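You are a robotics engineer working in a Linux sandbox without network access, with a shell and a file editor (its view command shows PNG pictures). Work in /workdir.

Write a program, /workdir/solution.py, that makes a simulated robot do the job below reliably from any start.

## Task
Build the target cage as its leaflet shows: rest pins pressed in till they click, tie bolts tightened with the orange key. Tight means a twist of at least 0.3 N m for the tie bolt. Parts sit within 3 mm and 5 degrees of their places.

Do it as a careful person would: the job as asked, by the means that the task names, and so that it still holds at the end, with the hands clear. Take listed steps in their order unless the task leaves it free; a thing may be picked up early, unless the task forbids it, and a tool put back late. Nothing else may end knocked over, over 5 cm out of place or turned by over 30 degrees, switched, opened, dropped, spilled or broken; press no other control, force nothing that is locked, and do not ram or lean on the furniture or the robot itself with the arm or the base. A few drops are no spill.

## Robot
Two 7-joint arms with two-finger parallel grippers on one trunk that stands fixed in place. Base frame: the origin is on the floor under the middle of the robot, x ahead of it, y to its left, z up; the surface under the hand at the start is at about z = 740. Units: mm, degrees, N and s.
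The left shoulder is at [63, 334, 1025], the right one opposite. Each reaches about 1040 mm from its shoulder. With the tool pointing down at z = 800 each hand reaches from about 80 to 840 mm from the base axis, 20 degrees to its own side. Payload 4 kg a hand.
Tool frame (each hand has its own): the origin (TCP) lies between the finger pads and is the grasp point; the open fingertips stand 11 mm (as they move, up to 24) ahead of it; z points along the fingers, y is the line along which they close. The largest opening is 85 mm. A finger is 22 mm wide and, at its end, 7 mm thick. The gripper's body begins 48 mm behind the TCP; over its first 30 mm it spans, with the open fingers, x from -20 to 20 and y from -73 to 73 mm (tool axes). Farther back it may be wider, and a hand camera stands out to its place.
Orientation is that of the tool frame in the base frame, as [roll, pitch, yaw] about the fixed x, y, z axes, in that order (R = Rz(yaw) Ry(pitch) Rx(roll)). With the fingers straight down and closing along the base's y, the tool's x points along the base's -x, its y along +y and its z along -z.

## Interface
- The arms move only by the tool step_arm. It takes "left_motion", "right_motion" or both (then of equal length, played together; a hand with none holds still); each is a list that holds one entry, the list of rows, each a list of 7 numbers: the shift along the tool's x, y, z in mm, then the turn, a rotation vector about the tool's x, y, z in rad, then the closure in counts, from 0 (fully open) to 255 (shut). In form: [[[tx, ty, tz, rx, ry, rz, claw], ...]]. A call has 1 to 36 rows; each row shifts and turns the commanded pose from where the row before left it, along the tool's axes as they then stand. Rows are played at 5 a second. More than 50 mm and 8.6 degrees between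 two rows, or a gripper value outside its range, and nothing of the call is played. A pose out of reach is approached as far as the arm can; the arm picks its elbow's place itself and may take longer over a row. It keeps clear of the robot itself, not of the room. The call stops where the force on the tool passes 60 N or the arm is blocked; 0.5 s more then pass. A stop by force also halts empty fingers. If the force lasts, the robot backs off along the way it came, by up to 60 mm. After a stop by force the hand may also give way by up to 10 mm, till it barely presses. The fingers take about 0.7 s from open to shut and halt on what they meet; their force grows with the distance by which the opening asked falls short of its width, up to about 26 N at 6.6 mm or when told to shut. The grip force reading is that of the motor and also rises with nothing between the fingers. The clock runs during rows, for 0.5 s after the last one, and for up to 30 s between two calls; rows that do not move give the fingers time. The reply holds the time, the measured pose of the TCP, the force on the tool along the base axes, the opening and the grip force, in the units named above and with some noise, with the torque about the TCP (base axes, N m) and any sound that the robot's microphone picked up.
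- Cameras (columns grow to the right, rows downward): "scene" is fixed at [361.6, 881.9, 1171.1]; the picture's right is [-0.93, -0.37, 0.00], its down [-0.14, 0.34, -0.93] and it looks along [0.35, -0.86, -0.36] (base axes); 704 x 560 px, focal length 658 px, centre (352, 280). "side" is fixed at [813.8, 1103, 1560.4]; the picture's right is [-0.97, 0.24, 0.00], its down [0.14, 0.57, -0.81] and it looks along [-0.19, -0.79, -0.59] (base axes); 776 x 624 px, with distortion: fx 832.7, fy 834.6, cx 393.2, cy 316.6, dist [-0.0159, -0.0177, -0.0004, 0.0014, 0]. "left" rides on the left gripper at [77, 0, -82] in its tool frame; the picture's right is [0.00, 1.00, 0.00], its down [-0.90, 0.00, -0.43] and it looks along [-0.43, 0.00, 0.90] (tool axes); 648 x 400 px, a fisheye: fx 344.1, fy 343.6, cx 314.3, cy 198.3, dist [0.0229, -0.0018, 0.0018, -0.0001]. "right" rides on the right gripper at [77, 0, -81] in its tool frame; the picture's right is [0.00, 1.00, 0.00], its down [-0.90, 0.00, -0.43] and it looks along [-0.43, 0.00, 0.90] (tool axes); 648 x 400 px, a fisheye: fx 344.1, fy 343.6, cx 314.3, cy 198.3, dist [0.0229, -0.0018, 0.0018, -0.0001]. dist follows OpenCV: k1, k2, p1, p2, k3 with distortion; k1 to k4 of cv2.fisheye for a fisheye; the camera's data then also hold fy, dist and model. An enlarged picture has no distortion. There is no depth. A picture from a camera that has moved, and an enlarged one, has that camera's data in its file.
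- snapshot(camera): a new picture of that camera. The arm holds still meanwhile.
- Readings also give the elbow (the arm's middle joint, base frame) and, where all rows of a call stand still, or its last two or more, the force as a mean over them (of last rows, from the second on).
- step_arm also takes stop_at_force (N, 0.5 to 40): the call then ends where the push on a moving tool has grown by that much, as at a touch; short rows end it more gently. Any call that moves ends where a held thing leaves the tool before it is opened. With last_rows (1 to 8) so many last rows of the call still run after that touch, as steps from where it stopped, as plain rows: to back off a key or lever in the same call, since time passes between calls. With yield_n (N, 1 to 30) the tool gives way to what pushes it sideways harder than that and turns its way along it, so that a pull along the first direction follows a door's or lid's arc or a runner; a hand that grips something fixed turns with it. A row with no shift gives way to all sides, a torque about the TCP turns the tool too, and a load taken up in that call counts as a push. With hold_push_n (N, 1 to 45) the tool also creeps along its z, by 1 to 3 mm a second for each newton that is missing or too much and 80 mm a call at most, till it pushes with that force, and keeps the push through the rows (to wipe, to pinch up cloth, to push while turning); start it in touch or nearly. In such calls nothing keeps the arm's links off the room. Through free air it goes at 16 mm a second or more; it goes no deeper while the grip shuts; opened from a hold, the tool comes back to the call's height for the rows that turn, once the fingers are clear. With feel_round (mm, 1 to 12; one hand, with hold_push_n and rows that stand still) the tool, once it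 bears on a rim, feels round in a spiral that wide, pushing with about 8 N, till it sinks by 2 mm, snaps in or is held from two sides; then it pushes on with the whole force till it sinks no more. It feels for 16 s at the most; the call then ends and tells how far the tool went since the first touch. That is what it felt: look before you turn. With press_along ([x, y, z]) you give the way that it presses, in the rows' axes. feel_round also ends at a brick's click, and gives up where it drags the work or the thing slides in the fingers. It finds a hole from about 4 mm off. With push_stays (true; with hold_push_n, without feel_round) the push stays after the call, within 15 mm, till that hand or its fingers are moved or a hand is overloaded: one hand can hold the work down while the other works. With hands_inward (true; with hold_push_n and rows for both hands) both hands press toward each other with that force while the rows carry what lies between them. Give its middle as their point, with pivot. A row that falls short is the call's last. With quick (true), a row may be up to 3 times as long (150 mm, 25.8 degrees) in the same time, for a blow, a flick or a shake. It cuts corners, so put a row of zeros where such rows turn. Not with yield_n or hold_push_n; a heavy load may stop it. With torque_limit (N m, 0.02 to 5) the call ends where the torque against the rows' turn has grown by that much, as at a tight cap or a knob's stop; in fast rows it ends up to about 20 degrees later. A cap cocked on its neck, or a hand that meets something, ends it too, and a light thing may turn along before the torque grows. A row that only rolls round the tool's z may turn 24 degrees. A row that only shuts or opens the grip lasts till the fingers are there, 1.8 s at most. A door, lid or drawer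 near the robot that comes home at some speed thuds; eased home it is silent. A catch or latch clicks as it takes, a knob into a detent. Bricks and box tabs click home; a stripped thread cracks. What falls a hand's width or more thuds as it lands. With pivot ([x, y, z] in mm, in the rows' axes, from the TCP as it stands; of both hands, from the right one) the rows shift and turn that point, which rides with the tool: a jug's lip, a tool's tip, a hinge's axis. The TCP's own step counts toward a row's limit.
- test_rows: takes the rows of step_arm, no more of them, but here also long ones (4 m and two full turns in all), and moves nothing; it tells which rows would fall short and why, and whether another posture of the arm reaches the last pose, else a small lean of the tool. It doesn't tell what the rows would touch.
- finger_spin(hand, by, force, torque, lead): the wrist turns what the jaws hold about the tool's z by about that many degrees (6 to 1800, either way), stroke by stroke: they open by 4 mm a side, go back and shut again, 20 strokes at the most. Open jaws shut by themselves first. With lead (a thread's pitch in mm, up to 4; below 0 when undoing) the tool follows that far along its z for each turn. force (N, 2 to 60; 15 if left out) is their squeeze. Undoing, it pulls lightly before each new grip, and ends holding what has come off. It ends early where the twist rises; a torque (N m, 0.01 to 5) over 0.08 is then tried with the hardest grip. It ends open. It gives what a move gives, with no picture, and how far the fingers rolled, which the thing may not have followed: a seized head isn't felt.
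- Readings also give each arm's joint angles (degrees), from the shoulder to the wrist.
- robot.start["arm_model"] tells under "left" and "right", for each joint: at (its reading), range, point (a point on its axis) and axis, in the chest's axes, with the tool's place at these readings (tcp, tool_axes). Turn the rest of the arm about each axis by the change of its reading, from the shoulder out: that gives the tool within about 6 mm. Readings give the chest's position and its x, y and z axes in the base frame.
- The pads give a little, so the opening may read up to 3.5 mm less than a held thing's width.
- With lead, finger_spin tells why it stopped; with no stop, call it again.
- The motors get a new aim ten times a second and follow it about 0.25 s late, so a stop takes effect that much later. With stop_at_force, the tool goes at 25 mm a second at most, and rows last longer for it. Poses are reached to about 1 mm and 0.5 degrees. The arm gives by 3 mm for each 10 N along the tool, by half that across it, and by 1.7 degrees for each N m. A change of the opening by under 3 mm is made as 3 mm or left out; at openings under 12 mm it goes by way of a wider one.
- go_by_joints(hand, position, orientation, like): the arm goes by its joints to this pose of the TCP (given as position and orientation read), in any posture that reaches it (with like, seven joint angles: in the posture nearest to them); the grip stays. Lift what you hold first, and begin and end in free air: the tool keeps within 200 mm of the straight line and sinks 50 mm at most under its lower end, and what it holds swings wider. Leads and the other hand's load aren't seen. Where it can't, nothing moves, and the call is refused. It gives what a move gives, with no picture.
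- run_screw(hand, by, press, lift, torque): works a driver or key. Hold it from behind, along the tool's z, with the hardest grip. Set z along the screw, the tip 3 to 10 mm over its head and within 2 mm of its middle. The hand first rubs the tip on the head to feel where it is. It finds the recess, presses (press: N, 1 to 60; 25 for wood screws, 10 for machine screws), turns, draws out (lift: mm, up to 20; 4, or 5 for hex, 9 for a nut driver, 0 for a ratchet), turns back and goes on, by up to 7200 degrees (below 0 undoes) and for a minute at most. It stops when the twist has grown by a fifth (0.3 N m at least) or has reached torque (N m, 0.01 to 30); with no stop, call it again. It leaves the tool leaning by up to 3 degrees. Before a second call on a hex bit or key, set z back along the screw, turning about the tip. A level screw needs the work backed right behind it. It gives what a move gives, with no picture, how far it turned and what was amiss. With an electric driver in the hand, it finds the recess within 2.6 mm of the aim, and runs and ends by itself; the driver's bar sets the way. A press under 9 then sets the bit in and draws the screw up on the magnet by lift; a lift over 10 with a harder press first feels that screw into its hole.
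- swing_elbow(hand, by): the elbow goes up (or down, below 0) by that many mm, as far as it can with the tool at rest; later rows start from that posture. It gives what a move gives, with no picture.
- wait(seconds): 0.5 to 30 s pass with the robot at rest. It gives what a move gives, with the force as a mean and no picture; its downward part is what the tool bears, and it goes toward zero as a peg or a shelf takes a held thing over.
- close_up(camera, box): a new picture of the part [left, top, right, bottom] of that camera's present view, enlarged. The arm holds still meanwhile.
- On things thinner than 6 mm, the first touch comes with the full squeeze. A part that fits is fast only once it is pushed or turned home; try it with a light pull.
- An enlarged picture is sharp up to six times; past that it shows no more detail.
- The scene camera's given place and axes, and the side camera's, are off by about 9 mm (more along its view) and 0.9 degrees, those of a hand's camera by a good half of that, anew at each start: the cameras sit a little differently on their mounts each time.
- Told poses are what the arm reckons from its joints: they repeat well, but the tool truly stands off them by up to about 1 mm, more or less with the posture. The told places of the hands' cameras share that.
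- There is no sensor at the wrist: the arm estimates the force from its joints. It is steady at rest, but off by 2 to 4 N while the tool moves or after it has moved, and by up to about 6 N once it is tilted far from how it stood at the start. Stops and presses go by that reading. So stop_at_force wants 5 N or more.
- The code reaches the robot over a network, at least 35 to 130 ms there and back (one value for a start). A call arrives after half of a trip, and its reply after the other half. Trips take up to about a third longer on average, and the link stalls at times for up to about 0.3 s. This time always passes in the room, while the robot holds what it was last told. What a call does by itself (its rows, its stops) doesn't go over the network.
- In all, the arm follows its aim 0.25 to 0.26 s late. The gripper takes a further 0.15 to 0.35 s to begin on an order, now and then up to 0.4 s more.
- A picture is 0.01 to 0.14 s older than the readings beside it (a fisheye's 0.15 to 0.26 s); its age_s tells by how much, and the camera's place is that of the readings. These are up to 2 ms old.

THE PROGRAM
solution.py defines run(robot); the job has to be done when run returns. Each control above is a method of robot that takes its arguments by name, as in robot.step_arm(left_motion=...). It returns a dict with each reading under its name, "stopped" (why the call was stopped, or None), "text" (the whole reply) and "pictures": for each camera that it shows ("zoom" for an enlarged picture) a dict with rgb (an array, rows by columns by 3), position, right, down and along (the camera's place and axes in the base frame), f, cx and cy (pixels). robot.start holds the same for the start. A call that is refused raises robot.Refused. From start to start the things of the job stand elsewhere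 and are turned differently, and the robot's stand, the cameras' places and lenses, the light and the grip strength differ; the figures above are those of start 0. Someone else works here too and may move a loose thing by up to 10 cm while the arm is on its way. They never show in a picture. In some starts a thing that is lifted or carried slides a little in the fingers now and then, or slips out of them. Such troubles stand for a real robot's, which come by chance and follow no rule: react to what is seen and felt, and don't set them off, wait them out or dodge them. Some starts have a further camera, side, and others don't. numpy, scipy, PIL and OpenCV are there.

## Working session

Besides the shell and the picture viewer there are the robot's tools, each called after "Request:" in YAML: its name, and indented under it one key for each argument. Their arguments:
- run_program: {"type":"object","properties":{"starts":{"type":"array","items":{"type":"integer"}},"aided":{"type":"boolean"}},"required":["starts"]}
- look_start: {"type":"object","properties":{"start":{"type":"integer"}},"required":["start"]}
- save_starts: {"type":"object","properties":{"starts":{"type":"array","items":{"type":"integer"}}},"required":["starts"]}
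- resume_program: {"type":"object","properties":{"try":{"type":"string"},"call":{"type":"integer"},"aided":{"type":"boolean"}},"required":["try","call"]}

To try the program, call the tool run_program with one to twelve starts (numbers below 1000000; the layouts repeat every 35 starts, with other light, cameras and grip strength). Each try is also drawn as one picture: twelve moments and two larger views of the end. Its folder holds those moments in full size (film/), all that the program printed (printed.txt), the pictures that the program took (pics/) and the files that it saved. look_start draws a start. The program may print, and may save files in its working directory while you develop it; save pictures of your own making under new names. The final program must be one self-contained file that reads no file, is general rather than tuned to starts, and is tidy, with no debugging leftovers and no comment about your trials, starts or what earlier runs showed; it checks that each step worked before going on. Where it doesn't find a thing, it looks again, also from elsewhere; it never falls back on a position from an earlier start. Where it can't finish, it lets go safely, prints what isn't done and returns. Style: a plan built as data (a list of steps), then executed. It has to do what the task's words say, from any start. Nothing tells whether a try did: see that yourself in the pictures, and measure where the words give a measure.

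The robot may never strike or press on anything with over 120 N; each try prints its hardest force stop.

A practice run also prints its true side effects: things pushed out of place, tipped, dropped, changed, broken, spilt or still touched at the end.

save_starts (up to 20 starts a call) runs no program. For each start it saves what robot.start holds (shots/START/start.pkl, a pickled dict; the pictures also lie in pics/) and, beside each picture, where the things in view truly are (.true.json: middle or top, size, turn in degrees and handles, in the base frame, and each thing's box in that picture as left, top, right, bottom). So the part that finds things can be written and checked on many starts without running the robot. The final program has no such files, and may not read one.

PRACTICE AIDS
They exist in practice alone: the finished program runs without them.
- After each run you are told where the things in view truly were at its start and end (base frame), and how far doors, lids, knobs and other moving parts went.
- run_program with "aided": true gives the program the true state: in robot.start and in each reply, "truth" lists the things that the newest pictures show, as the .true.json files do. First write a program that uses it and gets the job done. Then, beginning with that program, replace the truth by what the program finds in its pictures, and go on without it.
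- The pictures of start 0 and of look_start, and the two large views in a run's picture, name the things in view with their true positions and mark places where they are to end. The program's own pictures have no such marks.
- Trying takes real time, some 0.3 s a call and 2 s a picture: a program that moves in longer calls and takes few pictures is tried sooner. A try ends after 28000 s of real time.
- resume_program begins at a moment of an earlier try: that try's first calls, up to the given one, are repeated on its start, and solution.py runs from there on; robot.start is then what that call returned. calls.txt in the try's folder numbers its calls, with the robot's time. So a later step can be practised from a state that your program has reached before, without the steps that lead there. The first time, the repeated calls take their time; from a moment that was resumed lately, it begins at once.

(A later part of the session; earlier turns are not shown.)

```bash
cd /workdir; cat src/f_*.py src/h_*.py
```

```text
# ---------------------------------------------------------------- ways through the air

HEADROOM = 18.0


def hand_points(opening, closed=None):
    return hand_shape(round(opening), closed and round(closed)).skin(7.0)


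def place_points(tools, points):
    tools = np.asarray(tools)
    return points @ np.swapaxes(tools[..., :3, :3], -1, -2) + tools[..., None, :3, 3]


def roof_over(heights):
    """The lowest arch, without dips, that lies over all the heights."""
    steps = np.arange(len(heights))
    corners = [0]
    while corners[-1] < len(heights) - 1:
        k = corners[-1]
        corners.append(k + 1 + int(np.argmax((heights[k + 1:] - heights[k]) / (steps[k + 1:] - k))))
    return np.interp(steps, corners, heights[corners])


def thinned(poses, step=45.0, swing=8.2):
    """As few of the poses as the length of a row allows; the first one is where the tool stands."""
    kept = [poses[0]]
    for here, following in zip(poses[1:], poses[2:]):
        twist = twist_between(kept[-1], following)
        if np.linalg.norm(twist[:3]) > step or np.degrees(np.linalg.norm(twist[3:])) > swing:
            kept.append(here)
    return kept[1:] + [poses[-1]]


def route(arm, start, goal, relief, points, floor=0.0):
    """(cost, poses): straight up, over everything with no point under floor, and straight down; None if there is none."""
    first, last = arm.heading(start, present=start is arm.aim), arm.heading(goal)
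    half_way = tool_pose((start[:3, 3] + goal[:3, 3]) / 2, (first + last) / 2, (tool_angles(start)[1] + tool_angles(goal)[1]) / 2)
    inward = level(azimuth(arm.shoulder - half_way[:3, 3]))
    best = None
    for pull in (0, 70, 150, 250):
        via = shifted(half_way, inward * pull)
        legs = np.array([start, *between(start, via, 11, 2, first, (first + last) / 2),
                         *between(via, goal, 11, 2, (first + last) / 2, last)])
        swept = place_points(legs, points)
        lifted = floor - swept[..., 2].min(-1)
        for grade, extra in ((2, 0.0), (1, 1.5), (0, 5.0)):
            arch = legs.copy()
            arch[:, 2, 3] = roof_over(legs[:, 2, 3] + np.maximum(np.maximum(HEADROOM - relief.gap(swept, grade), lifted), 0))
            arch = [T for a, b in zip(arch, arch[1:]) for T in between(a, b, 22, 4)]
            top = raised(start, max(0.0, arch[0][2, 3] - start[2, 3]))
            up, down = between(start, top, 40), between(arch[-1], goal, 40)
            length = sum(distance(a, b) for a, b in zip([start, *up, *arch, *down], [*up, *arch, *down]))
            strains = arm.strain(np.array([start, *arch, *down]))
            cost = length / 300 + extra + strains[min(np.isfinite(strains).argmax() + 1, len(arch)):].max()
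            if np.isfinite(cost) and (best is None or cost < best[0]):
                pause = [top] * (distance(start, top) > 5), [arch[-1]] * 2 * (distance(arch[-1], goal) > 5)
                best = cost, (up + pause[0]) * bool(pause[0]) + thinned([top, *arch]) + pause[1] + down
        if best and best[0] < distance(start, goal) / 300 + 2:
            break
    return best


def vantages(arm, point, turns, tilts, span, relief, screens=()):
    """Tool poses, best first, from which the hand's camera sees the point from about span away."""
    outward, options, costs = azimuth(point - arm.shoulder), [], []
    for (i, by), (j, tilt), side, up, far in itertools.product(enumerate(turns), enumerate(tilts), (0, -15, 15, -30, 30),
                                                               (8, -4, 20), (1.0, 1.2, 1.45)):
        axes = tool_pose((0, 0, 0), outward + by, tilt)
        camera = axes @ arm.mount
        sight = camera[:3, :3] @ unit([np.tan(np.radians(side)), -np.tan(np.radians(up)), 1])
        options.append(shifted(axes, point - span * far * sight - camera[:3, 3]))
        costs.append(0.15 * (i + j) + (side / 35) ** 2 + ((up - 8) / 25) ** 2 + 2 * (far - 1))
    costs = costs + arm.strain(np.array(options))
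    for k in np.argsort(costs)[:np.isfinite(costs).sum()]:
        eye = (options[k] @ arm.mount)[:3, 3]
        if relief.gap(carry(options[k], hand_points(arm.asked_opening)), 2) > HEADROOM and \
                not any(hidden(shape, T, eye, point[None], 3.0)[0] for shape, T in screens):
            yield options[k]


# ---------------------------------------------------------------- choosing how to take and put a part

TILTS = np.arange(-35.0, 66, 5)
ROOM_COSTS = (np.inf, 1.5, 0.3, 0.0)
TAKE_PLAY, NARROW_PLAY, RELEASE_PLAY = 12, 6, 9       # by how much the fingers stand wider than the part


@dataclass
class Hold:
    """A way to take a part: the grip, the hand's turn from it, its tilt, and how far the pads are off its point."""
    grip: Grip
    way: float
    tilt: float
    shift: float = 0.0

    def tool(self, kind, T):
        """The tool's pose for a part at T: the pads as deep as its floor allows. None if that is too little."""
        point = carry(T, self.grip.point)
        headroom = self.grip.headroom or point[2] - lowest(kind, T) - 2.0
        cos, sin = np.cos(np.radians(self.tilt)), np.sin(np.radians(self.tilt))
        side = 11 - (11 - np.clip(1.5 * headroom / (cos + abs(sin)), 5, 11)) * min(1.0, abs(self.tilt) / 15)
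        depth = min(11.0, (headroom - side * abs(sin)) / cos)
        pads = pose((np.sign(sin) * (side - 11) + self.shift, 0, finger_tip(self.grip.width) - depth))
        heading = azimuth(T[:3, :3] @ self.grip.across) + self.way
        return tool_pose(point, heading, self.tilt) @ inverse(pads) if depth > 2.2 else None

    def held(self, T, tool):
        """The part's pose in the tool frame, once the pads have squared it."""
        local = inverse(tool) @ T
        across, point = local[:3, :3] @ self.grip.across, carry(local, self.grip.point)
        squaring = twisted(np.eye(4), np.r_[0, 0, 0, np.cross(across, (0, np.sign(across[1]), 0))])
        return pose(point * (1, 0, 1)) @ squaring @ inverse(pose(point)) @ local


@dataclass
class Move:
    cost: float
    arm: Arm
    thing: Thing
    hold: Hold
    take: np.ndarray
    place: tuple
    put: np.ndarray
    opening: float      # on the way to the part


def pose_of(place):
    """A place is a holder and a pose that counts from it, or None and a pose in the base frame."""
    holder, local = place
    return local if holder is None else holder.pose @ local


def ways_to_take(kind, T, tilts=TILTS):
    """(hold, tool pose, pose in the hand) for a part at T."""
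    return known_ways(kind, T.tobytes(), tuple(tilts))


@functools.lru_cache(64)
def known_ways(kind, pose_bytes, tilts):
    T, ways, slack = np.frombuffer(pose_bytes).reshape(4, 4), [], 0.14 if kind.is_round else 0.28
    grips = [grip for grip in kind.grips
             if abs(T[2, :3] @ grip.across) < slack and grip.leans[0] <= off_plumb(T) <= grip.leans[1]]
    for hold in itertools.starmap(Hold, itertools.product(grips, (90, -90), tilts)):
        tool = hold.tool(kind, T)
        if tool is not None and fits_in_hand(kind, held := hold.held(T, tool)):
            ways.append((hold, tool, held))
    return ways


def fits_in_hand(kind, held):
    x, _, z = carry(held, kind.shape.skin(7.0)).T
    return np.all(z > np.maximum(-72, -22 - 0.8 * np.maximum(np.abs(x) - 25, 0)))


def covers(bench, thing):
    """The things under which a loose part lies."""
    points, above = carry(raised(thing.pose, 3), thing.kind.shape.skin(7.0)), thing.pose[:3, 3] + 5000 * UP
    return [other for other in bench.things if other is not thing and not thing.holder and hidden(*other.body, above, points, -1.5).any()]


def room_cost(relief, tool, width, play):
    hand = hand_shape(round(width + play), round(width))
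    if relief.gap(carry(tool, hand.hull), 0) < 0.8:
        return np.inf
    return ROOM_COSTS[relief.room(carry(tool, hand.skin(7.0)))]


def posture_costs(arm, tools, lift):
    """Strain and awkwardness of tool poses from which the hand has to rise by lift."""
    tilt = np.degrees(np.arcsin(np.clip(tools[..., 2, 0], -1, 1)))
    fit = (np.abs(tools[..., 2, 1]) < 0.3) & (tools[..., 2, 2] < -0.3) & (tilt > -40)
    lifted = tools.copy()
    lifted[..., 2, 3] += lift
    costs = np.full(fit.shape, np.inf)
    costs[fit] = np.maximum(arm.strain(tools[fit]), arm.strain(lifted[fit])) + ((tilt[fit] - 12) / 55) ** 2
    return costs + 0.25 * (np.abs(tilt - 39) < 12)


def entry_depth(relief, kind, T):
    """How far above T a part first meets what it sits in or on."""
    return max(0.0, -float(relief.gap(carry(T, kind.shape.skin(3.0)), 0)))


def moves(bench, arms, thing, places, without=(), tilts=TILTS):
    """Ways, the best first, for the (arm, cost) pairs to bring the thing to one of the places."""
    kind, ways = thing.kind, ways_to_take(thing.kind, thing.pose, tilts)
    others = Relief(bench.table, [other for other in bench.loose() if other is not thing and other not in without])
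    goals = [pose_of(place) for place in places]
    free = [k for k, goal in enumerate(goals) if others.gap(carry(raised(goal, 3), kind.shape.skin(7.0)), 0) > 0]
    if not ways or not free or set(covers(bench, thing)) - set(without):
        return
    relief = bench.relief([thing, *without])
    takes, helds = (np.array([way[k] for way in ways]) for k in (1, 2))
    puts = np.array([goals[k] for k in free])[:, None] @ np.linalg.inv(helds)
    lifts = [entry_depth(relief, kind, T) + 45 for T in (thing.pose, goals[free[0]])]
    awkward = np.array([way[0].grip.cost for way in ways])
    bounds = np.array([cost + awkward + posture_costs(arm, takes, lifts[0]) + posture_costs(arm, puts, lifts[1])
                       for arm, cost in arms])
    known, queue = {}, []

    def room(tool, width, play):
        key = tool.round(1).tobytes(), width, play
        if key not in known:
            known[key] = room_cost(relief, tool, width, play)
        return known[key]

    for flat in np.argsort(bounds, axis=None)[:np.isfinite(bounds).sum()]:
        a, g, w = np.unravel_index(flat, bounds.shape)
        while queue and queue[0][0] <= bounds[a, g, w]:
            yield heapq.heappop(queue)[2]
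        hold, play = ways[w][0], TAKE_PLAY
        cost = room(takes[w], hold.grip.width, play)
        if cost > 1:
            cost, play = min((cost, play), (room(takes[w], hold.grip.width, NARROW_PLAY) + 0.6, NARROW_PLAY))
        if np.isfinite(cost):
            cost += bounds[a, g, w] + room(puts[g, w], hold.grip.width, RELEASE_PLAY)
        if np.isfinite(cost):
            move = Move(cost, arms[a][0], thing, hold, takes[w], places[free[g]], puts[g, w], hold.grip.width + play)
            heapq.heappush(queue, (cost, flat, move))
    yield from (entry[2] for entry in sorted(queue))


def snatches(bench, arms, thing):
    """Moves, the best first, that get hold of a part in a tight spot somehow: askew, off its middle, or by its edges."""
    kind, T = thing.kind, thing.pose
    slopes = {grip: abs(T[2, :3] @ grip.across) for grip in kind.grips if not grip.headroom}
    least = {grip: min(slopes[other] for other in slopes if other.point == grip.point and other.width == grip.width) for grip in slopes}
    grips = [grip for grip in slopes if slopes[grip] <= min(least[grip], 0.72)]
    holds = [Hold(grip, way + skew, tilt, shift) for grip in grips for way in (90, -90) for tilt in TILTS[1::2]
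             for skew in ((0, -20, 20, -40, 40) if grip.width < 30 else (0, -12, 12)) for shift in (0, -7, 7)]
    ways = [(hold, tool) for hold in holds if (tool := hold.tool(kind, T)) is not None]
    if not ways or covers(bench, thing):
        return
    awkward = np.array([hold.grip.cost + abs(abs(hold.way) - 90) / 15 + abs(hold.shift) / 10 + 4 * slopes[hold.grip] for hold, _ in ways])
    costs = np.array([cost + awkward + posture_costs(arm, np.array([tool for _, tool in ways]), 60) for arm, cost in arms])
    whole, relief = bench.relief(), bench.relief([thing])
    for flat in np.argsort(costs, axis=None)[:np.isfinite(costs).sum()]:
        a, w = np.unravel_index(flat, costs.shape)
        (hold, tool), width = ways[w], ways[w][0].grip.width
        if room_cost(relief, tool, width, NARROW_PLAY) < np.inf and fits_in_hand(kind, inverse(tool) @ T):
            play = next((play for play in (7, 12, 18, 25, 35, 48) if width + play <= WIDE_OPEN and
                         whole.gap(carry(tool, hand_points(width + play)), 0) > 0), None)
            if play and room_cost(relief, tool, width, play) < np.inf:
                yield Move(costs[a, w], arms[a][0], thing, hold, tool, None, None, width + play)


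def places_at(holder, kind, local, spins=None):
    return [(holder, local @ likeness) for likeness in spins or kind.likenesses]


def free_holes(bench, kind):
    """Places in the rack or the stand where a part of this kind can wait."""
    spins = [spin @ flip for spin in turns("z", range(0, 360, 30)) for flip in turns("x", (0, 180))] if kind is POST else None
    return [place for holder in bench.all(RACK) + bench.all(STAND) for other, local in holder.kind.holes
            if other is kind and bench.occupant(holder, local) is None for place in places_at(holder, kind, local, spins)]


def free_spots(bench, thing, count=30):
    """Places on the table or the stand, between the fixtures and away from the plate, where the thing can lie for a while."""
    kind, plate = thing.kind, bench.the(PLATE)
    border = ConvexHull(np.vstack(bench.ground)[:, :2]).equations
    relief = bench.relief([thing])
    rest = kind.resting(max(kind.rests, key=lambda T: T[2, :3] @ thing.pose[2, :3]), 0)
    outline = carry(rest, kind.shape.skin(7.0)) * (1, 1, 0)
    grid = plate.pose[:2, 3] + np.mgrid[-400:401:20, -400:401:20].reshape(2, -1).T
    grid = grid[(grid @ border[:, :2].T + border[:, 2]).max(1) < -15]
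    options = []
    for yaw in range(0, 180, 15):
        points = carry(turn("z", yaw), outline[:: max(1, len(outline) // 60)]) + np.c_[grid, np.zeros(len(grid))][:, None]
        floor = relief.height(points, 0).min(1)
        to_plate = np.maximum(np.abs(carry(inverse(plate.pose), points)[..., :2]) - (100, 55), 0)
        to_plate = np.linalg.norm(to_plate, axis=-1).min(1)
        on_table = (points[..., :2] @ border[:, :2].T + border[:, 2]).max((1, 2)) < 0
        clear = sum(relief.height(points + 14 * level(angle), 2).max(1) < floor + 1 for angle in range(0, 360, 45))
        usable = on_table & (relief.height(points, 2).max(1) < floor + 1) & (floor < bench.table + STAND_THICKNESS + 1) & (to_plate > 50)
        costs = (8 - clear) / 3 - np.minimum(to_plate, 110) / 40 + np.linalg.norm(grid - thing.pose[:2, 3], axis=1) / 400
        options += [(costs[k], upright((*grid[k], floor[k]), yaw)) for k in np.flatnonzero(usable)]
    chosen = []
    for _, T in sorted(options, key=lambda option: option[0]):
        if len(chosen) < count and all(distance(T, S) > 45 or abs(wrap(yaw_of(T) - yaw_of(S), 180)) > 20 for S in chosen):
            chosen.append(T)
    return [(None, T @ half @ rest) for T in chosen for half in turns("z", (0, 180))]
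```

```bash
cd /workdir; cat src/j_*.py
```

```text
# ---------------------------------------------------------------- taking and putting

SIGHT_HEIGHT = 14.0
FEELERS = [np.zeros(3), np.zeros(3), *(1.2 * level(np.array([0, 180, 90, 270]))), *(2.2 * level(np.array([45, 225, 135, 315])))]
HOME_WITHIN = 2.5
HEADS_AND_STEMS = {BOLT: (bolt_shape(shank=None), shank_shape()), KEY: (key_shape(shaft=None), shaft_shape())}


def around(kind, T, margin=8.0):
    """Points that a picture has to take in to show the thing."""
    return np.vstack([carry(T, kind.shape.hull[::3]) + margin * np.array(way) for way in itertools.product((1, -1), repeat=3)])


def hover_over(kind, T, tool):
    """The tool lifted clear of the part, which it then sees between its fingers."""
    top, tips = carry(T, kind.shape.hull)[:, 2].max(), carry(tool, hand_shape(30).hull)[:, 2].min()
    return raised(tool, np.clip(top + 14 - tips, 32, 70))


def free_fit(bench, kind, T, view, screens):
    """The fit, to one view from close by, of a part that rests about at T; it may be turned a little, or lean."""
    prior = spread(3, 0.5 if kind is PIN else 1.0, 2, 8)
    fit = max((fit_shape(kind.shape, T, [view], prior, reach, screens) for reach in (3.0, 7.0)), key=Fit.weight)
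    if fit.merit > 0.82:
        return fit
    T = shifted(T, fit.pose[:3, 3] - T[:3, 3])
    middle, sight = pose(carry(T, kind.signs[0][1].hull.mean(0))), unit(T[:3, 3] - view.eye)
    spins = turns("z", (0,) if kind.is_round and off_plumb(T) < 10 else (-7, 7, -14, 14))
    guesses = [middle @ spin @ inverse(middle) @ T for spin in spins] + [T @ double for double in kind.doubles if kind is POST]
    fit = max([fit, *(fit_shape(kind.shape, guess, [view], prior, 3.0, screens) for guess in guesses)], key=Fit.weight)
    if fit.merit > 0.78:
        return fit
    guesses = tipped(kind, fit.pose, (-4, 4, -12, 12, -25, 25)) + [shifted(fit.pose, sight * far) for far in (-8, -4, 4, 8)]
    other = max((fit_shape(kind.shape, guess, [view], spread(4, 4, 6, 10), 3.0, screens) for guess in guesses), key=Fit.weight)
    sunk = bench.table - lowest(kind, other.pose)
    other = fit_shape(kind.shape, shifted(other.pose, sight * sunk / sight[2] * (sunk > -5)), [view], prior, 2.0, screens)
    return other if other.merit > fit.merit + 0.05 and other.count > fit.count else fit


def close_fit(bench, thing, T, view):
    """As free_fit, but a pin in its hole stands plumb, and a loose part lies flat unless the view speaks against it."""
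    kind, screens = thing.kind, bench.screens([thing])

    def fit_flat(T, reach):
        return fit_shape(kind.shape, T, [view], spread(3, 0.2, 0.1, 8), reach, screens)

    if kind is PIN and thing.holder:
        fit = max((fit_flat(T, reach) for reach in (3.0, 7.0)), key=Fit.weight)
        if fit.merit > 0.6:
            return fit
    fit = free_fit(bench, kind, T, view, screens)
    flat = settled(bench, kind, fit.pose)
    if flat is None or thing.holder:
        return fit
    flat = fit_flat(flat, 3.0)
    return flat if flat.weight() > 0.9 * fit.weight() else fit


def fit_hanging(kind, T, tool, view):
    """The fit of a bolt or the key that hangs by its head and may have sunk or swung; the tip tells how far it has swung."""
    head_shape, stem_shape = HEADS_AND_STEMS[kind]

    def fit_head(T, reach):
        return fit_shape(head_shape, T, [view], spread(0.6 if kind is BOLT else 2.0, 1.0, 0.1, 0.1), reach)

    def fit_stem(T, swing):
        T = twisted(T, np.r_[0, 0, 0, np.radians(swing) * tool[:3, 1]])
        return fit_shape(stem_shape, T, [view], known_to((0.05,) * 3, (1, 0.5, 0.3), tool[:3, :3]), 2.0)

    head = max((fit_head(raised(T, -sunk), 2.0) for sunk in ((0, 4, 8) if kind is KEY else (0,))), key=Fit.weight)
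    stems = [fit_stem(head.pose, swing) for swing in np.arange(-12, 12.1, 0.8)]
    stem = max(stems, key=lambda fit: (fit.support + fit.mark_support) * (fit.count > 14) - angle_between(fit.pose[:3, 2], T[:3, 2]) / 40)
    if DEBUG: DEBUG("tip", head.merit, head.count, stem.support, stem.mark_support, stem.count)
    if stem.support > 0.75 and stem.mark_support > 0.65 and stem.count > 14:
        for _ in range(6 if kind is KEY else 0):
            head = fit_head(stem.pose, 1.5)
            stem = fit_stem(head.pose, 0)
        head.pose, head.support = stem.pose, max(head.support, stem.support)
    return head


def side_step(bench, arm, sight):
    """A shift from the sight by which the tip of a hanging bolt comes to be seen against a plain ground."""
    eye, tip = (sight @ arm.mount)[:3, 3], carry(sight @ arm.held, (0, 0, -BOLT_LENGTH))
    rim = tip + 9 * level(np.arange(0.0, 360, 60))
    ground = eye + (rim - eye) * (bench.table + 1 - eye[2]) / (rim - eye)[:, 2:]

    def cost(step):
        clutter = sum(hidden(*body, eye + step, ground + step, 0).mean() for body in bench.screens([arm.load, bench.the(PLATE)]))
        return 3 * clutter + arm.strain(shifted(sight, step)[None])[0] + np.linalg.norm(step) / 40

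    return min((length * level(angle) for length in (0, 28, 38) for angle in np.arange(0.0, 360, 30)), key=cost)


def differ(A, B, mm, degrees):
    return distance(A, B) > mm or np.degrees(np.linalg.norm(twist_between(A, B)[3:])) > degrees


class Handler(Lookout):
    """Takes parts and puts them in places, with a look before each and a look after."""

    def __init__(self, robot):
        super().__init__(robot)
        self.focus, self.bad_takes = None, []

    def go(self, arm, goal, opening=None):
        if not self.travel(arm, goal, opening):
            raise Trouble(f"the {arm.name} arm can't get there")

    def is_bad(self, move):
        """Whether much the same take has gone wrong before."""
        return any(arm is move.arm and not differ(move.take, T, 12, 14) for arm, T in self.bad_takes)

    def can_do(self, move):
        """Whether the arm can follow the whole move from where it is."""
        arm, kind, goal, width = move.arm, move.thing.kind, pose_of(move.place), move.hold.grip.width
        if self.is_bad(move):
            return False
        hover, relief = hover_over(kind, move.thing.pose, move.take), self.relief([move.thing])
        sight = raised(move.put, entry_depth(relief, kind, goal) + SIGHT_HEIGHT)
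        points = np.vstack([hand_points(width), carry(inverse(move.put) @ goal, kind.shape.skin(7.0))])
        onward = route(arm, move.take, sight, relief, points, self.bench.table + LOWEST_TRAVEL)
        return bool(onward and self.can_reach(arm, hover, move.opening, [move.take, *onward[1], move.put]))

    def study(self, arm, points, holder, without):
        """Pictures of the points and of the holder, whose pose is brought up to date; gives them and that pose as seen."""
        views = [arm.look(points)]
        if arm.load:
            self.fit_load(arm, views[0])
        if holder is None:
            return views, np.eye(4)
        views.append(arm.look(carry(holder.pose, holder.kind.shape.hull)))
        shown = [thing for thing in self.bench.family(holder) if thing is not without and thing.kind is not PIN]
        shape = assembly(holder.kind, [(thing.kind, thing.local) for thing in shown if thing is not holder])
        fit = fit_shape(shape, holder.pose, views, spread(3, 0.7, 0.25, 2), 4.0, self.bench.screens(shown))
        if DEBUG: DEBUG("holder", holder.kind.name, fit.merit, fit.count, fit.shown, fit.pose[:3, 3] - holder.pose[:3, 3], yaw_of(fit.pose), lean(fit.pose), shape, fit.pose)
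        if fit.merit > 0.55:
            holder.pose = upright((*fit.pose[:2, 3], holder.pose[2, 3]), yaw_of(fit.pose))
            return views, fit.pose
        if fit.shown > 60:
            raise Trouble(f"the {holder.kind.name} is not where it was")
        return views, holder.pose

    def fit_load(self, arm, view):
        """Finds how the thing sits in the fingers; it may have slid or swung between the pads."""
        thing, tool = arm.load, view.screens[0][1]
        pivot = pose((0, 0, finger_tip(arm.opening) - 8))

        def best(held, swings, slides, sides, reach):
            prior = known_to((reach / 2, 1.0, reach / 2), (0.7, reach, 0.7), tool[:3, :3])
            guesses = [tool @ pose(shift) @ pivot @ turn("y", swing) @ inverse(pivot) @ held
                       for swing, *shift in itertools.product(swings, slides[:3], sides, slides)]
            return max((fit_shape(thing.kind.shape, guess, [view], prior, reach) for guess in guesses), key=Fit.weight)

        if arm.has_by_head:
            fit = fit_hanging(thing.kind, tool @ arm.held, tool, view)
        else:
            fit = best(arm.held, [0], [0], (0, -1, 1), 1.6 if thing.kind is PIN else 2.5)
        side = (inverse(tool) @ fit.pose - arm.held)[1, 3]
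        for doubtful, swings, slides in (({PIN: 0.6, BOLT: 0.0, KEY: 0.0}.get(thing.kind, 0.82), (0, -6, 6), (0, -4, 4)),
                                         (0.6, range(-60, 61, 10), (0, -8, 8, -16, 16))):
            if fit.merit < doubtful:
                other = best(arm.held, swings, slides, [side], 4.0)
                fit = other if other.merit > 0.68 and other.weight() > 1.3 * fit.weight() else fit
        if thing.kind is POST and fit.merit < 0.7:
            others = [best(arm.held @ spin, [0], [0], [side], 2.5) for spin in turns("z", (-30, -15, 15, 30))]
            fit = max([fit, *(other for other in others if other.merit > 0.7)], key=Fit.weight)
        if DEBUG: DEBUG("load", thing.kind.name, fit.merit, fit.count, twist_between(arm.held, inverse(tool) @ fit.pose) * (1, 1, 1, 57.3, 57.3, 57.3), thing.kind.shape, fit.pose)
        if fit.merit > 0.55:
            arm.held = inverse(tool) @ fit.pose
        thing.pose = tool @ arm.held

    def grasp(self, move):
        """Shuts the fingers on the thing. False if a close look shows that it lies otherwise than the move supposed."""
        arm, thing, hold = move.arm, move.thing, move.hold
        kind, width, self.focus = thing.kind, hold.grip.width, thing.pose[:3, 3]
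        self.go(arm, hover_over(kind, thing.pose, move.take), move.opening)
        fit = close_fit(self.bench, thing, thing.pose, arm.look(around(kind, thing.pose)))
        if DEBUG: DEBUG("take", kind.name, arm.name, hold.tilt, fit.merit, fit.count, twist_between(thing.pose, fit.pose) * (1, 1, 1, 57.3, 57.3, 57.3), kind.shape, fit.pose)
        if fit.merit < 0.6:
            self.bench.things.remove(thing)
            raise Trouble(f"the {kind.name} is not where it was")
        thing.pose = standing(fit.pose)
        take = hold.tool(kind, thing.pose)
        if take is None or differ(take, move.take, 6, 14) or \
                room_cost(self.relief([thing]), take, width, move.opening - width - 3) == np.inf:
            return False
        self.bad_takes.append((arm, take))
        arm.glide(between(arm.aim, raised(take, arm.aim[2, 3] - take[2, 3])))
        if not arm.creep(take, TOUCH + 1, 4.0) and arm.tool[2, 3] > take[2, 3] + 1:
            if DEBUG: DEBUG("early", arm.reading["stopped"], arm.force, arm.tool[:3, 3] - take[:3, 3])
            arm.rise(4)
            arm.creep(take, TOUCH + 4, 3.0)
        if arm.tool[2, 3] > take[2, 3] + 3:
            raise Trouble(f"something is in the way of the fingers at the {kind.name}")
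        arm.grip(SHUT)
        if DEBUG: DEBUG("grip", arm.opening, arm.tool[:3, 3] - take[:3, 3])
        if not -3.6 < arm.opening - width < 2.0:
            raise Trouble(f"the fingers did not get the {kind.name}")
        self.bad_takes.pop()
        arm.load, arm.held = thing, hold.held(thing.pose, arm.tool)
        return True

    def take(self, move):
        if not self.grasp(move):
            return False
        arm, thing = move.arm, move.thing
        depth = entry_depth(self.relief([thing]), thing.kind, thing.pose)
        thing.local, thing.holder, thing.seated = thing.pose, None, False
        if not arm.creep(raised(arm.tool, depth + 5), 20, 5.0):
            raise Trouble(f"the {thing.kind.name} does not come away: {arm.reading['stopped']}")
        return True

    def can_put(self, arm, place, relief):
        tool = raised(pose_of(place) @ inverse(arm.held), 2.5)
        return np.isfinite(posture_costs(arm, tool[None], 30)[0] + room_cost(relief, tool, arm.opening, RELEASE_PLAY))

    def hover_with(self, arm, places):
        """Brings what the arm holds over the first of the places that it can; gives that place, its depth and the side step."""
        relief = self.relief([arm.load])
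        for place in itertools.islice((place for place in places if self.can_put(arm, place, relief)), 8):
            entry = entry_depth(relief, arm.load.kind, pose_of(place))
            sight = raised(pose_of(place) @ inverse(arm.held), entry + SIGHT_HEIGHT)
            step = side_step(self.bench, arm, sight) if arm.has_by_head and arm.load.kind is BOLT and place[0] else np.zeros(3)
            if not differ(sight, arm.aim, 45 if step.any() else 20, 12):
                arm.glide(between(arm.aim, shifted(sight, step), 15, 3))
            elif not self.travel(arm, shifted(sight, step)):
                continue
            return place, entry, step
        raise Trouble(f"the {arm.load.kind.name} can't be brought to its place as it sits in the fingers")

    def put(self, arm, places):
        """Sets what the arm holds down in one of the places, the first if it can, and lets go; it feels round about if need be."""
        thing, feelers = arm.load, list(FEELERS)
        for _ in range(len(FEELERS) + 4):
            (holder, local), entry, step = self.hover_with(arm, places)
            self.focus = arm.tool[:3, 3]
            _, seen = self.study(arm, around(thing.kind, arm.tool @ arm.held), holder, thing)
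            tool = seen @ local @ inverse(arm.held)
            sight = raised(tool, entry + SIGHT_HEIGHT)
            if differ(shifted(sight, step), arm.tool, 8, 2.5) or not self.can_put(arm, (holder, local), self.relief([thing])):
                continue
            if step.any():
                arm.play(between(arm.aim, sight, 15, 3))
            tool = shifted(tool, carry(turn("z", tool_angles(tool)[0]), feelers.pop(0)))
            if self.lower(arm, tool, entry, thing.kind is PIN and holder is self.bench.the(PLATE)):
                thing.holder, thing.local = holder, local
                self.let_go(arm)
                return self.inspect(arm, thing, local)
            arm.creep(raised(tool, entry + SIGHT_HEIGHT), 20, 5.0)
            if not feelers or holder is None:
                break
        raise Trouble(f"the {thing.kind.name} does not go into its place")

    def lower(self, arm, tool, entry, clicks):
        """Lowers what the arm holds to this tool pose; False if it meets something on the way, or nothing there."""
        arm.heard = ""
        arm.glide(between(arm.aim, raised(tool, entry + 3), 8))
        arm.creep(raised(tool, -3), TOUCH, 2.0 if entry < 30 else 3.0)
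        height = arm.tool[2, 3] - tool[2, 3]
        if DEBUG: first = height
        if -4 < height < min(entry - 2.5, 9) and (clicks or height > 1.5):
            arm.push(tool[2, 3] - np.arange(2, 27 if clicks else 7, 4))
            height = arm.tool[2, 3] - tool[2, 3]
        if DEBUG: DEBUG("lower", entry, first, height, arm.tool[:2, 3] - tool[:2, 3], arm.force, arm.heard)
        if not arm.holds():
            raise Trouble(f"the {arm.load.kind.name} has left the fingers")
        return "snap" in arm.heard if clicks else -4 < height < SPIGOT / 2

    def let_go(self, arm):
        thing, arm.load = arm.load, None
        arm.play([raised(arm.aim, max(0.0, arm.tool[2, 3] - arm.aim[2, 3]))])
        arm.grip(arm.opening + RELEASE_PLAY + 0.5)
        arm.glide(between(arm.aim, hover_over(thing.kind, thing.pose, arm.aim), 15))

    def inspect(self, arm, thing, local):
        """Looks whether the thing is home at this pose in its holder; if it is not, it counts as loose."""
        kind, holder = thing.kind, thing.holder
        views, seen = self.study(arm, around(kind, thing.pose), holder, thing)
        in_cage = holder is self.bench.the(PLATE)
        if in_cage:
            prior, screens = spread(1.2, 0.7 if kind is PIN else 2.0, 3, 8), self.bench.screens([thing])
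            home, high = (fit_shape(kind.shape, raised(seen @ local, z), views[:1], prior, 3.5, screens) for z in (0, SPIGOT))
            fit = high if high.merit > home.merit + 0.05 and kind is not BOLT else home
        else:
            fit = close_fit(self.bench, thing, seen @ local, views[0])
        error = twist_between(seen @ local, fit.pose)
        if DEBUG: DEBUG("inspect", kind.name, fit.merit, fit.count, error * (1, 1, 1, 57.3, 57.3, 57.3), kind.shape, fit.pose)
        clicked = in_cage and kind is PIN and "snap" in arm.heard
        if fit.merit < (0.35 if clicked else 0.55):
            self.bench.things.remove(thing)
            raise Trouble(f"the {kind.name} is not where it was put")
        thing.local = inverse(seen) @ fit.pose
        spin = turn("z", -np.degrees(error[5]) * np.sign(local[2, 2]) * kind.is_round)
        if clicked or (in_cage and not differ(thing.local @ spin, local, HOME_WITHIN, 4.5)):
            thing.local, thing.seated = local, True
        elif holder is None or in_cage or differ(thing.local @ spin, local, 8, 20):
            thing.local, thing.holder = standing(thing.pose), None

    def carry_out(self, move, places):
        if self.take(move):
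            move.thing.stops += move.place[0] is not self.bench.the(PLATE) and move.thing.kind is not KEY
            self.put(move.arm, [move.place, *places])

    def aside(self, thing):
        """Where the thing can wait: lists of places, the better list first."""
        return [places for places in (free_holes(self.bench, thing.kind), free_spots(self.bench, thing)) if places]

    def free_hand(self, arm):
        """After a trouble: lays aside what the arm still holds, and lifts the hand clear."""
        thing = arm.load
        if thing and not arm.holds():
            self.focus, arm.load = arm.tool[:3, 3], None
            self.bench.things.remove(thing)
        for places in self.aside(thing) if arm.load else ():
            thing.pose = arm.tool @ arm.held
            with contextlib.suppress(Trouble):
                return self.put(arm, places)
            if not arm.holds():
                return self.free_hand(arm)
        if arm.load:
            self.set_down(arm)
        if arm.asked_opening == SHUT:
            arm.grip(min(max(arm.opening, 20) + TAKE_PLAY, WIDE_OPEN))
        arm.rise(40)

    def withdraw(self):
        """Leaves both hands empty and clear of the bench."""
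        for arm in self.arms if self.home is not None else ():
            with contextlib.suppress(Trouble):
                if arm.asked_opening == SHUT:
                    self.free_hand(arm)
                self.park(arm)

    def set_down(self, arm):
        """The last resort: lowers what the arm holds onto a free spot in whatever way it hangs, and lets go."""
        thing = arm.load
        thing.pose = arm.tool @ arm.held
        for place in free_spots(self.bench, thing)[::2]:
            T = shifted(thing.pose, pose_of(place)[:3, 3] - middle_of(thing.kind, thing.pose))
            tool = raised(T @ inverse(arm.held), entry_depth(self.relief([thing]), thing.kind, T))
            with contextlib.suppress(Trouble):
                if self.travel(arm, raised(tool, 20)):
                    break
        arm.creep(raised(arm.aim, self.bench.table - arm.aim[2, 3]), TOUCH, 3.0)
        self.focus, thing.pose = arm.tool[:3, 3], arm.tool @ arm.held
        self.let_go(arm)
        self.bench.things.remove(thing)
```

```bash
cd /workdir; cat src/k_*.py src/m_*.py
```

```text
# ---------------------------------------------------------------- building the cage

AWKWARD, HOPELESS = 1.8, 20.0       # costs of moves
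GRAZE = 5.0


class Builder(Handler):
    """Chooses the moves that bring each part to its seat."""

    def __init__(self, robot):
        super().__init__(robot)
        self.efforts = {}

    def seats(self):
        """(kind, seat) in the leaflet's order; within each of its steps, the seats farthest from the robot come first."""
        return [(kind, seat) for kind, seats in CAGE
                for seat in sorted(seats, key=lambda seat: -np.linalg.norm((self.home @ seat)[:2, 3]))]

    def places(self, k):
        return places_at(self.bench.the(PLATE), *self.seats[k])

    def arm_costs(self):
        return [(arm, 0.0 if arm is self.active else 0.5) for arm in self.usable]

    def options(self, thing, places, count):
        return list(itertools.islice(moves(self.bench, self.arm_costs(), thing, places), count))

    def least_cost(self, bench, thing, places, without=()):
        move = next(moves(bench, [(arm, 0.0) for arm in self.usable], thing, places, without), None)
        return move.cost if move else HOPELESS

    def outlook(self, k):
        """The bench as it will be when seat k is due, but for the parts that lie about."""
        plate, rack = self.bench.the(PLATE), self.bench.the(RACK)
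        later = {KEY, *(kind for kind, _ in self.seats[k:])} - {self.seats[k][0]}
        staying = [thing for thing in self.bench.things if not thing.kind.grips or (thing.holder is rack and thing.kind in later)]
        return Bench(staying + [Thing(kind, seat, plate) for kind, seat in self.seats[:k]], self.bench.table)

    def effort(self, thing, k):
        """What it will cost to bring the thing straight to seat k."""
        key = k, thing.kind, (thing.local * (10, 10, 10, 0.3)).astype(int).tobytes()
        if key not in self.efforts:
            self.efforts[key] = self.least_cost(self.outlook(k), thing, self.places(k))
        return self.efforts[key]

    def allot(self, things, numbers):
        """(effort, thing, seat number) for the best way to share out these seats among the things."""
        efforts = np.array([[self.effort(thing, k) for k in numbers] for thing in things]).reshape(len(things), len(numbers))
        return [(efforts[i, j], things[i], numbers[j]) for i, j in zip(*linear_sum_assignment(efforts))]

    def via(self, thing, stops, onward, limit):
        """(move, the stops) for the best move to one of the stops, if it and the onward cost from there keep the limit."""
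        rests, totals = {}, []
        for move in self.options(thing, stops, 600):
            key = move.place[1].round(1).tobytes()
            if move.cost > min([limit] + [total + 0.5 for total, _ in totals]) or (key not in rests and len(rests) > 60):
                break
            if key not in rests:
                rests[key] = onward(Thing(thing.kind, *move.place[::-1]))
            totals.append((move.cost + rests[key], move))
        ranked = [move for total, move in sorted(totals, key=lambda pair: pair[0]) if total < limit]
        move = next(filter(self.can_do, ranked[:30]), None)
        return move and (move, [move.place, *(other.place for other in ranked)])

    def stage(self, thing, onward, limit=HOPELESS):
        """(move, its places) to a stop from which the onward cost is low, or to one from which the thing can be stood up."""
        if thing.stops > 3:
            return None
        holes = free_holes(self.bench, thing.kind)
        found = self.via(thing, holes, onward, limit) or self.via(thing, free_spots(self.bench, thing), onward, limit)
        if not found and holes and limit > HOPELESS / 2 and off_plumb(thing.pose) > 20:
            found = self.via(thing, free_spots(self.bench, thing),
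                             lambda there: self.least_cost(self.bench, there, holes, [thing]), limit)
        return found

    def move_toward(self, thing, places):
        """(move, its places): straight there, else to a stop where the thing can be taken afresh; None if there is none."""
        move = next(filter(self.can_do, self.options(thing, places, 30)), None)
        return (move, places) if move else self.stage(thing, lambda there: self.least_cost(self.bench, there, places, [thing]))

    def clear_round(self, points, spare=()):
        """(move, its places) that takes away the loose part that is nearest to any of the points."""
        def gap(thing):
            return np.linalg.norm((carry(thing.pose, thing.kind.shape.skin(7.0))[:, None] - points)[..., :2], axis=-1).min()

        lasts = {kind: k for k, (kind, _) in enumerate(self.seats)}
        near = [thing for thing in self.bench.loose() if thing not in spare and thing.kind in lasts and gap(thing) < 90]
        for thing in sorted(near, key=gap):
            def onward(there):
                return self.effort(there, lasts[there.kind]) + 3 * (gap(there) < 90)

            if found := self.stage(thing, onward):
                return found
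        return None

    def graze_leaflet(self, thing, places):
        """The last resort for a part that stands beside the leaflet: a move on which the hand may graze its edge."""
        leaflet = self.bench.the(LEAFLET)
        leaflet.pose = leaflet.pose @ pose((-GRAZE * np.sign(carry(inverse(leaflet.pose), thing.pose[:3, 3])[0]), 0, 0))
        return self.move_toward(thing, places)

    def next_move(self, k):
        """(move, its places): first for any part that the growing cage would put out of reach, then for seat k."""
        loose, kind = self.bench.loose(), self.seats[k][0]
        due = {other: [j for j in range(k, len(self.seats)) if self.seats[j][0] is other] for other, _ in self.seats[k:]}
        for other, numbers in due.items():
            for effort, thing, j in self.allot([thing for thing in loose if thing.kind is other], numbers):
                if effort > AWKWARD and (found := self.stage(thing, functools.partial(self.effort, k=j), effort - 0.8)):
                    return found
        parts, ranked = [thing for thing in loose if thing.kind is kind], []
        for thing in parts:
            rest = sum(entry[0] for entry in self.allot([other for other in parts if other is not thing], due[kind][1:]))
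            ranked += [(move.cost + rest, move) for move in self.options(thing, self.places(k), 20)]
        move = next(filter(self.can_do, [move for _, move in sorted(ranked, key=lambda pair: pair[0])[:50]]), None)
        if move:
            return move, self.places(k)
        for thing in parts:
            if found := self.move_toward(thing, self.places(k)):
                return found
        found = self.clear_round(np.array([thing.pose[:3, 3] for thing in parts] + [pose_of(self.places(k)[0])[:3, 3]]))
        found = found or self.graze_leaflet(parts[0], self.places(k))
        if not found:
            raise Trouble(f"there is no way to bring a {kind.name} to its seat")
        return found

    def is_seated(self, k):
        thing = self.bench.occupant(self.bench.the(PLATE), self.seats[k][1])
        return thing is not None and thing.seated

    def install(self, k):
        """One more move toward having a part home in seat k; what was merely found there is seen from close by, or set in anew."""
        (kind, seat), plate, places = self.seats[k], self.bench.the(PLATE), self.places(k)
        thing = self.bench.occupant(plate, seat)
        if thing is None:
            return self.carry_out(*self.next_move(k))
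        local = min((local for _, local in places), key=lambda T: np.linalg.norm(twist_between(T, thing.local)[3:]))
        move = next(filter(self.can_do, self.options(thing, [(plate, local)], 30)), None)
        if move is None:
            raise Trouble(f"the {kind.name} in the cage is out of reach")
        if kind is PIN:
            return self.carry_out(move, places)
        self.go(move.arm, hover_over(kind, thing.pose, move.take), move.opening)
        return self.inspect(move.arm, thing, local)


# ---------------------------------------------------------------- the plan

@dataclass
class Step:
    title: str
    is_done: callable
    advance: callable       # one move toward being done
    moves_left: int = 16
    troubles_left: int = 5


def make_plan(fitter):
    """The leaflet's steps in their order."""
    bind, numbers = functools.partial, {id(seat): number for number, (_, seats) in enumerate(CAGE, 2) for seat in seats}
    plan = [Step(f"leaflet step {numbers[id(seat)]}: the {kind.name} at {seat[0, 3]:.0f}, {seat[1, 3]:.0f} on the plate",
                 bind(fitter.is_seated, k), bind(fitter.install, k)) for k, (kind, seat) in enumerate(fitter.seats)]
    plan += [Step(f"tighten the tie bolt at {seat[0, 3]:.0f}, {seat[1, 3]:.0f}", bind(fitter.is_tight, seat), bind(fitter.tighten, seat))
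             for kind, seat in fitter.seats if kind is BOLT]
    return plan + [Step("put the key back", fitter.key_is_home, fitter.stow_key),
                   Step("slide the cage back", fitter.cage_is_home, fitter.slide_cage_home)]


def execute(fitter, plan):
    """Always works on the first step that is not done, so that what comes undone is done again."""
    while step := next((step for step in plan if not step.is_done()), None):
        if not step.moves_left or not step.troubles_left:
            raise Trouble(f"{step.title} fails again and again")
        step.moves_left -= 1
        if DEBUG: DEBUG("step", step.title, fitter)
        try:
            step.advance()
        except Trouble as trouble:
            print(f"{step.title}: {trouble}")
            if DEBUG: DEBUG("trouble", trouble)
            step.troubles_left -= 1
            fitter.free_hand(fitter.active)
            fitter.look_again(fitter.focus)


def run(robot):
    fitter, plan = Fitter(robot), None
    try:
        fitter.survey()
        plan = make_plan(fitter)
        execute(fitter, plan)
    except Trouble as trouble:
        print(f"Giving up: {trouble}")
    fitter.withdraw()
```

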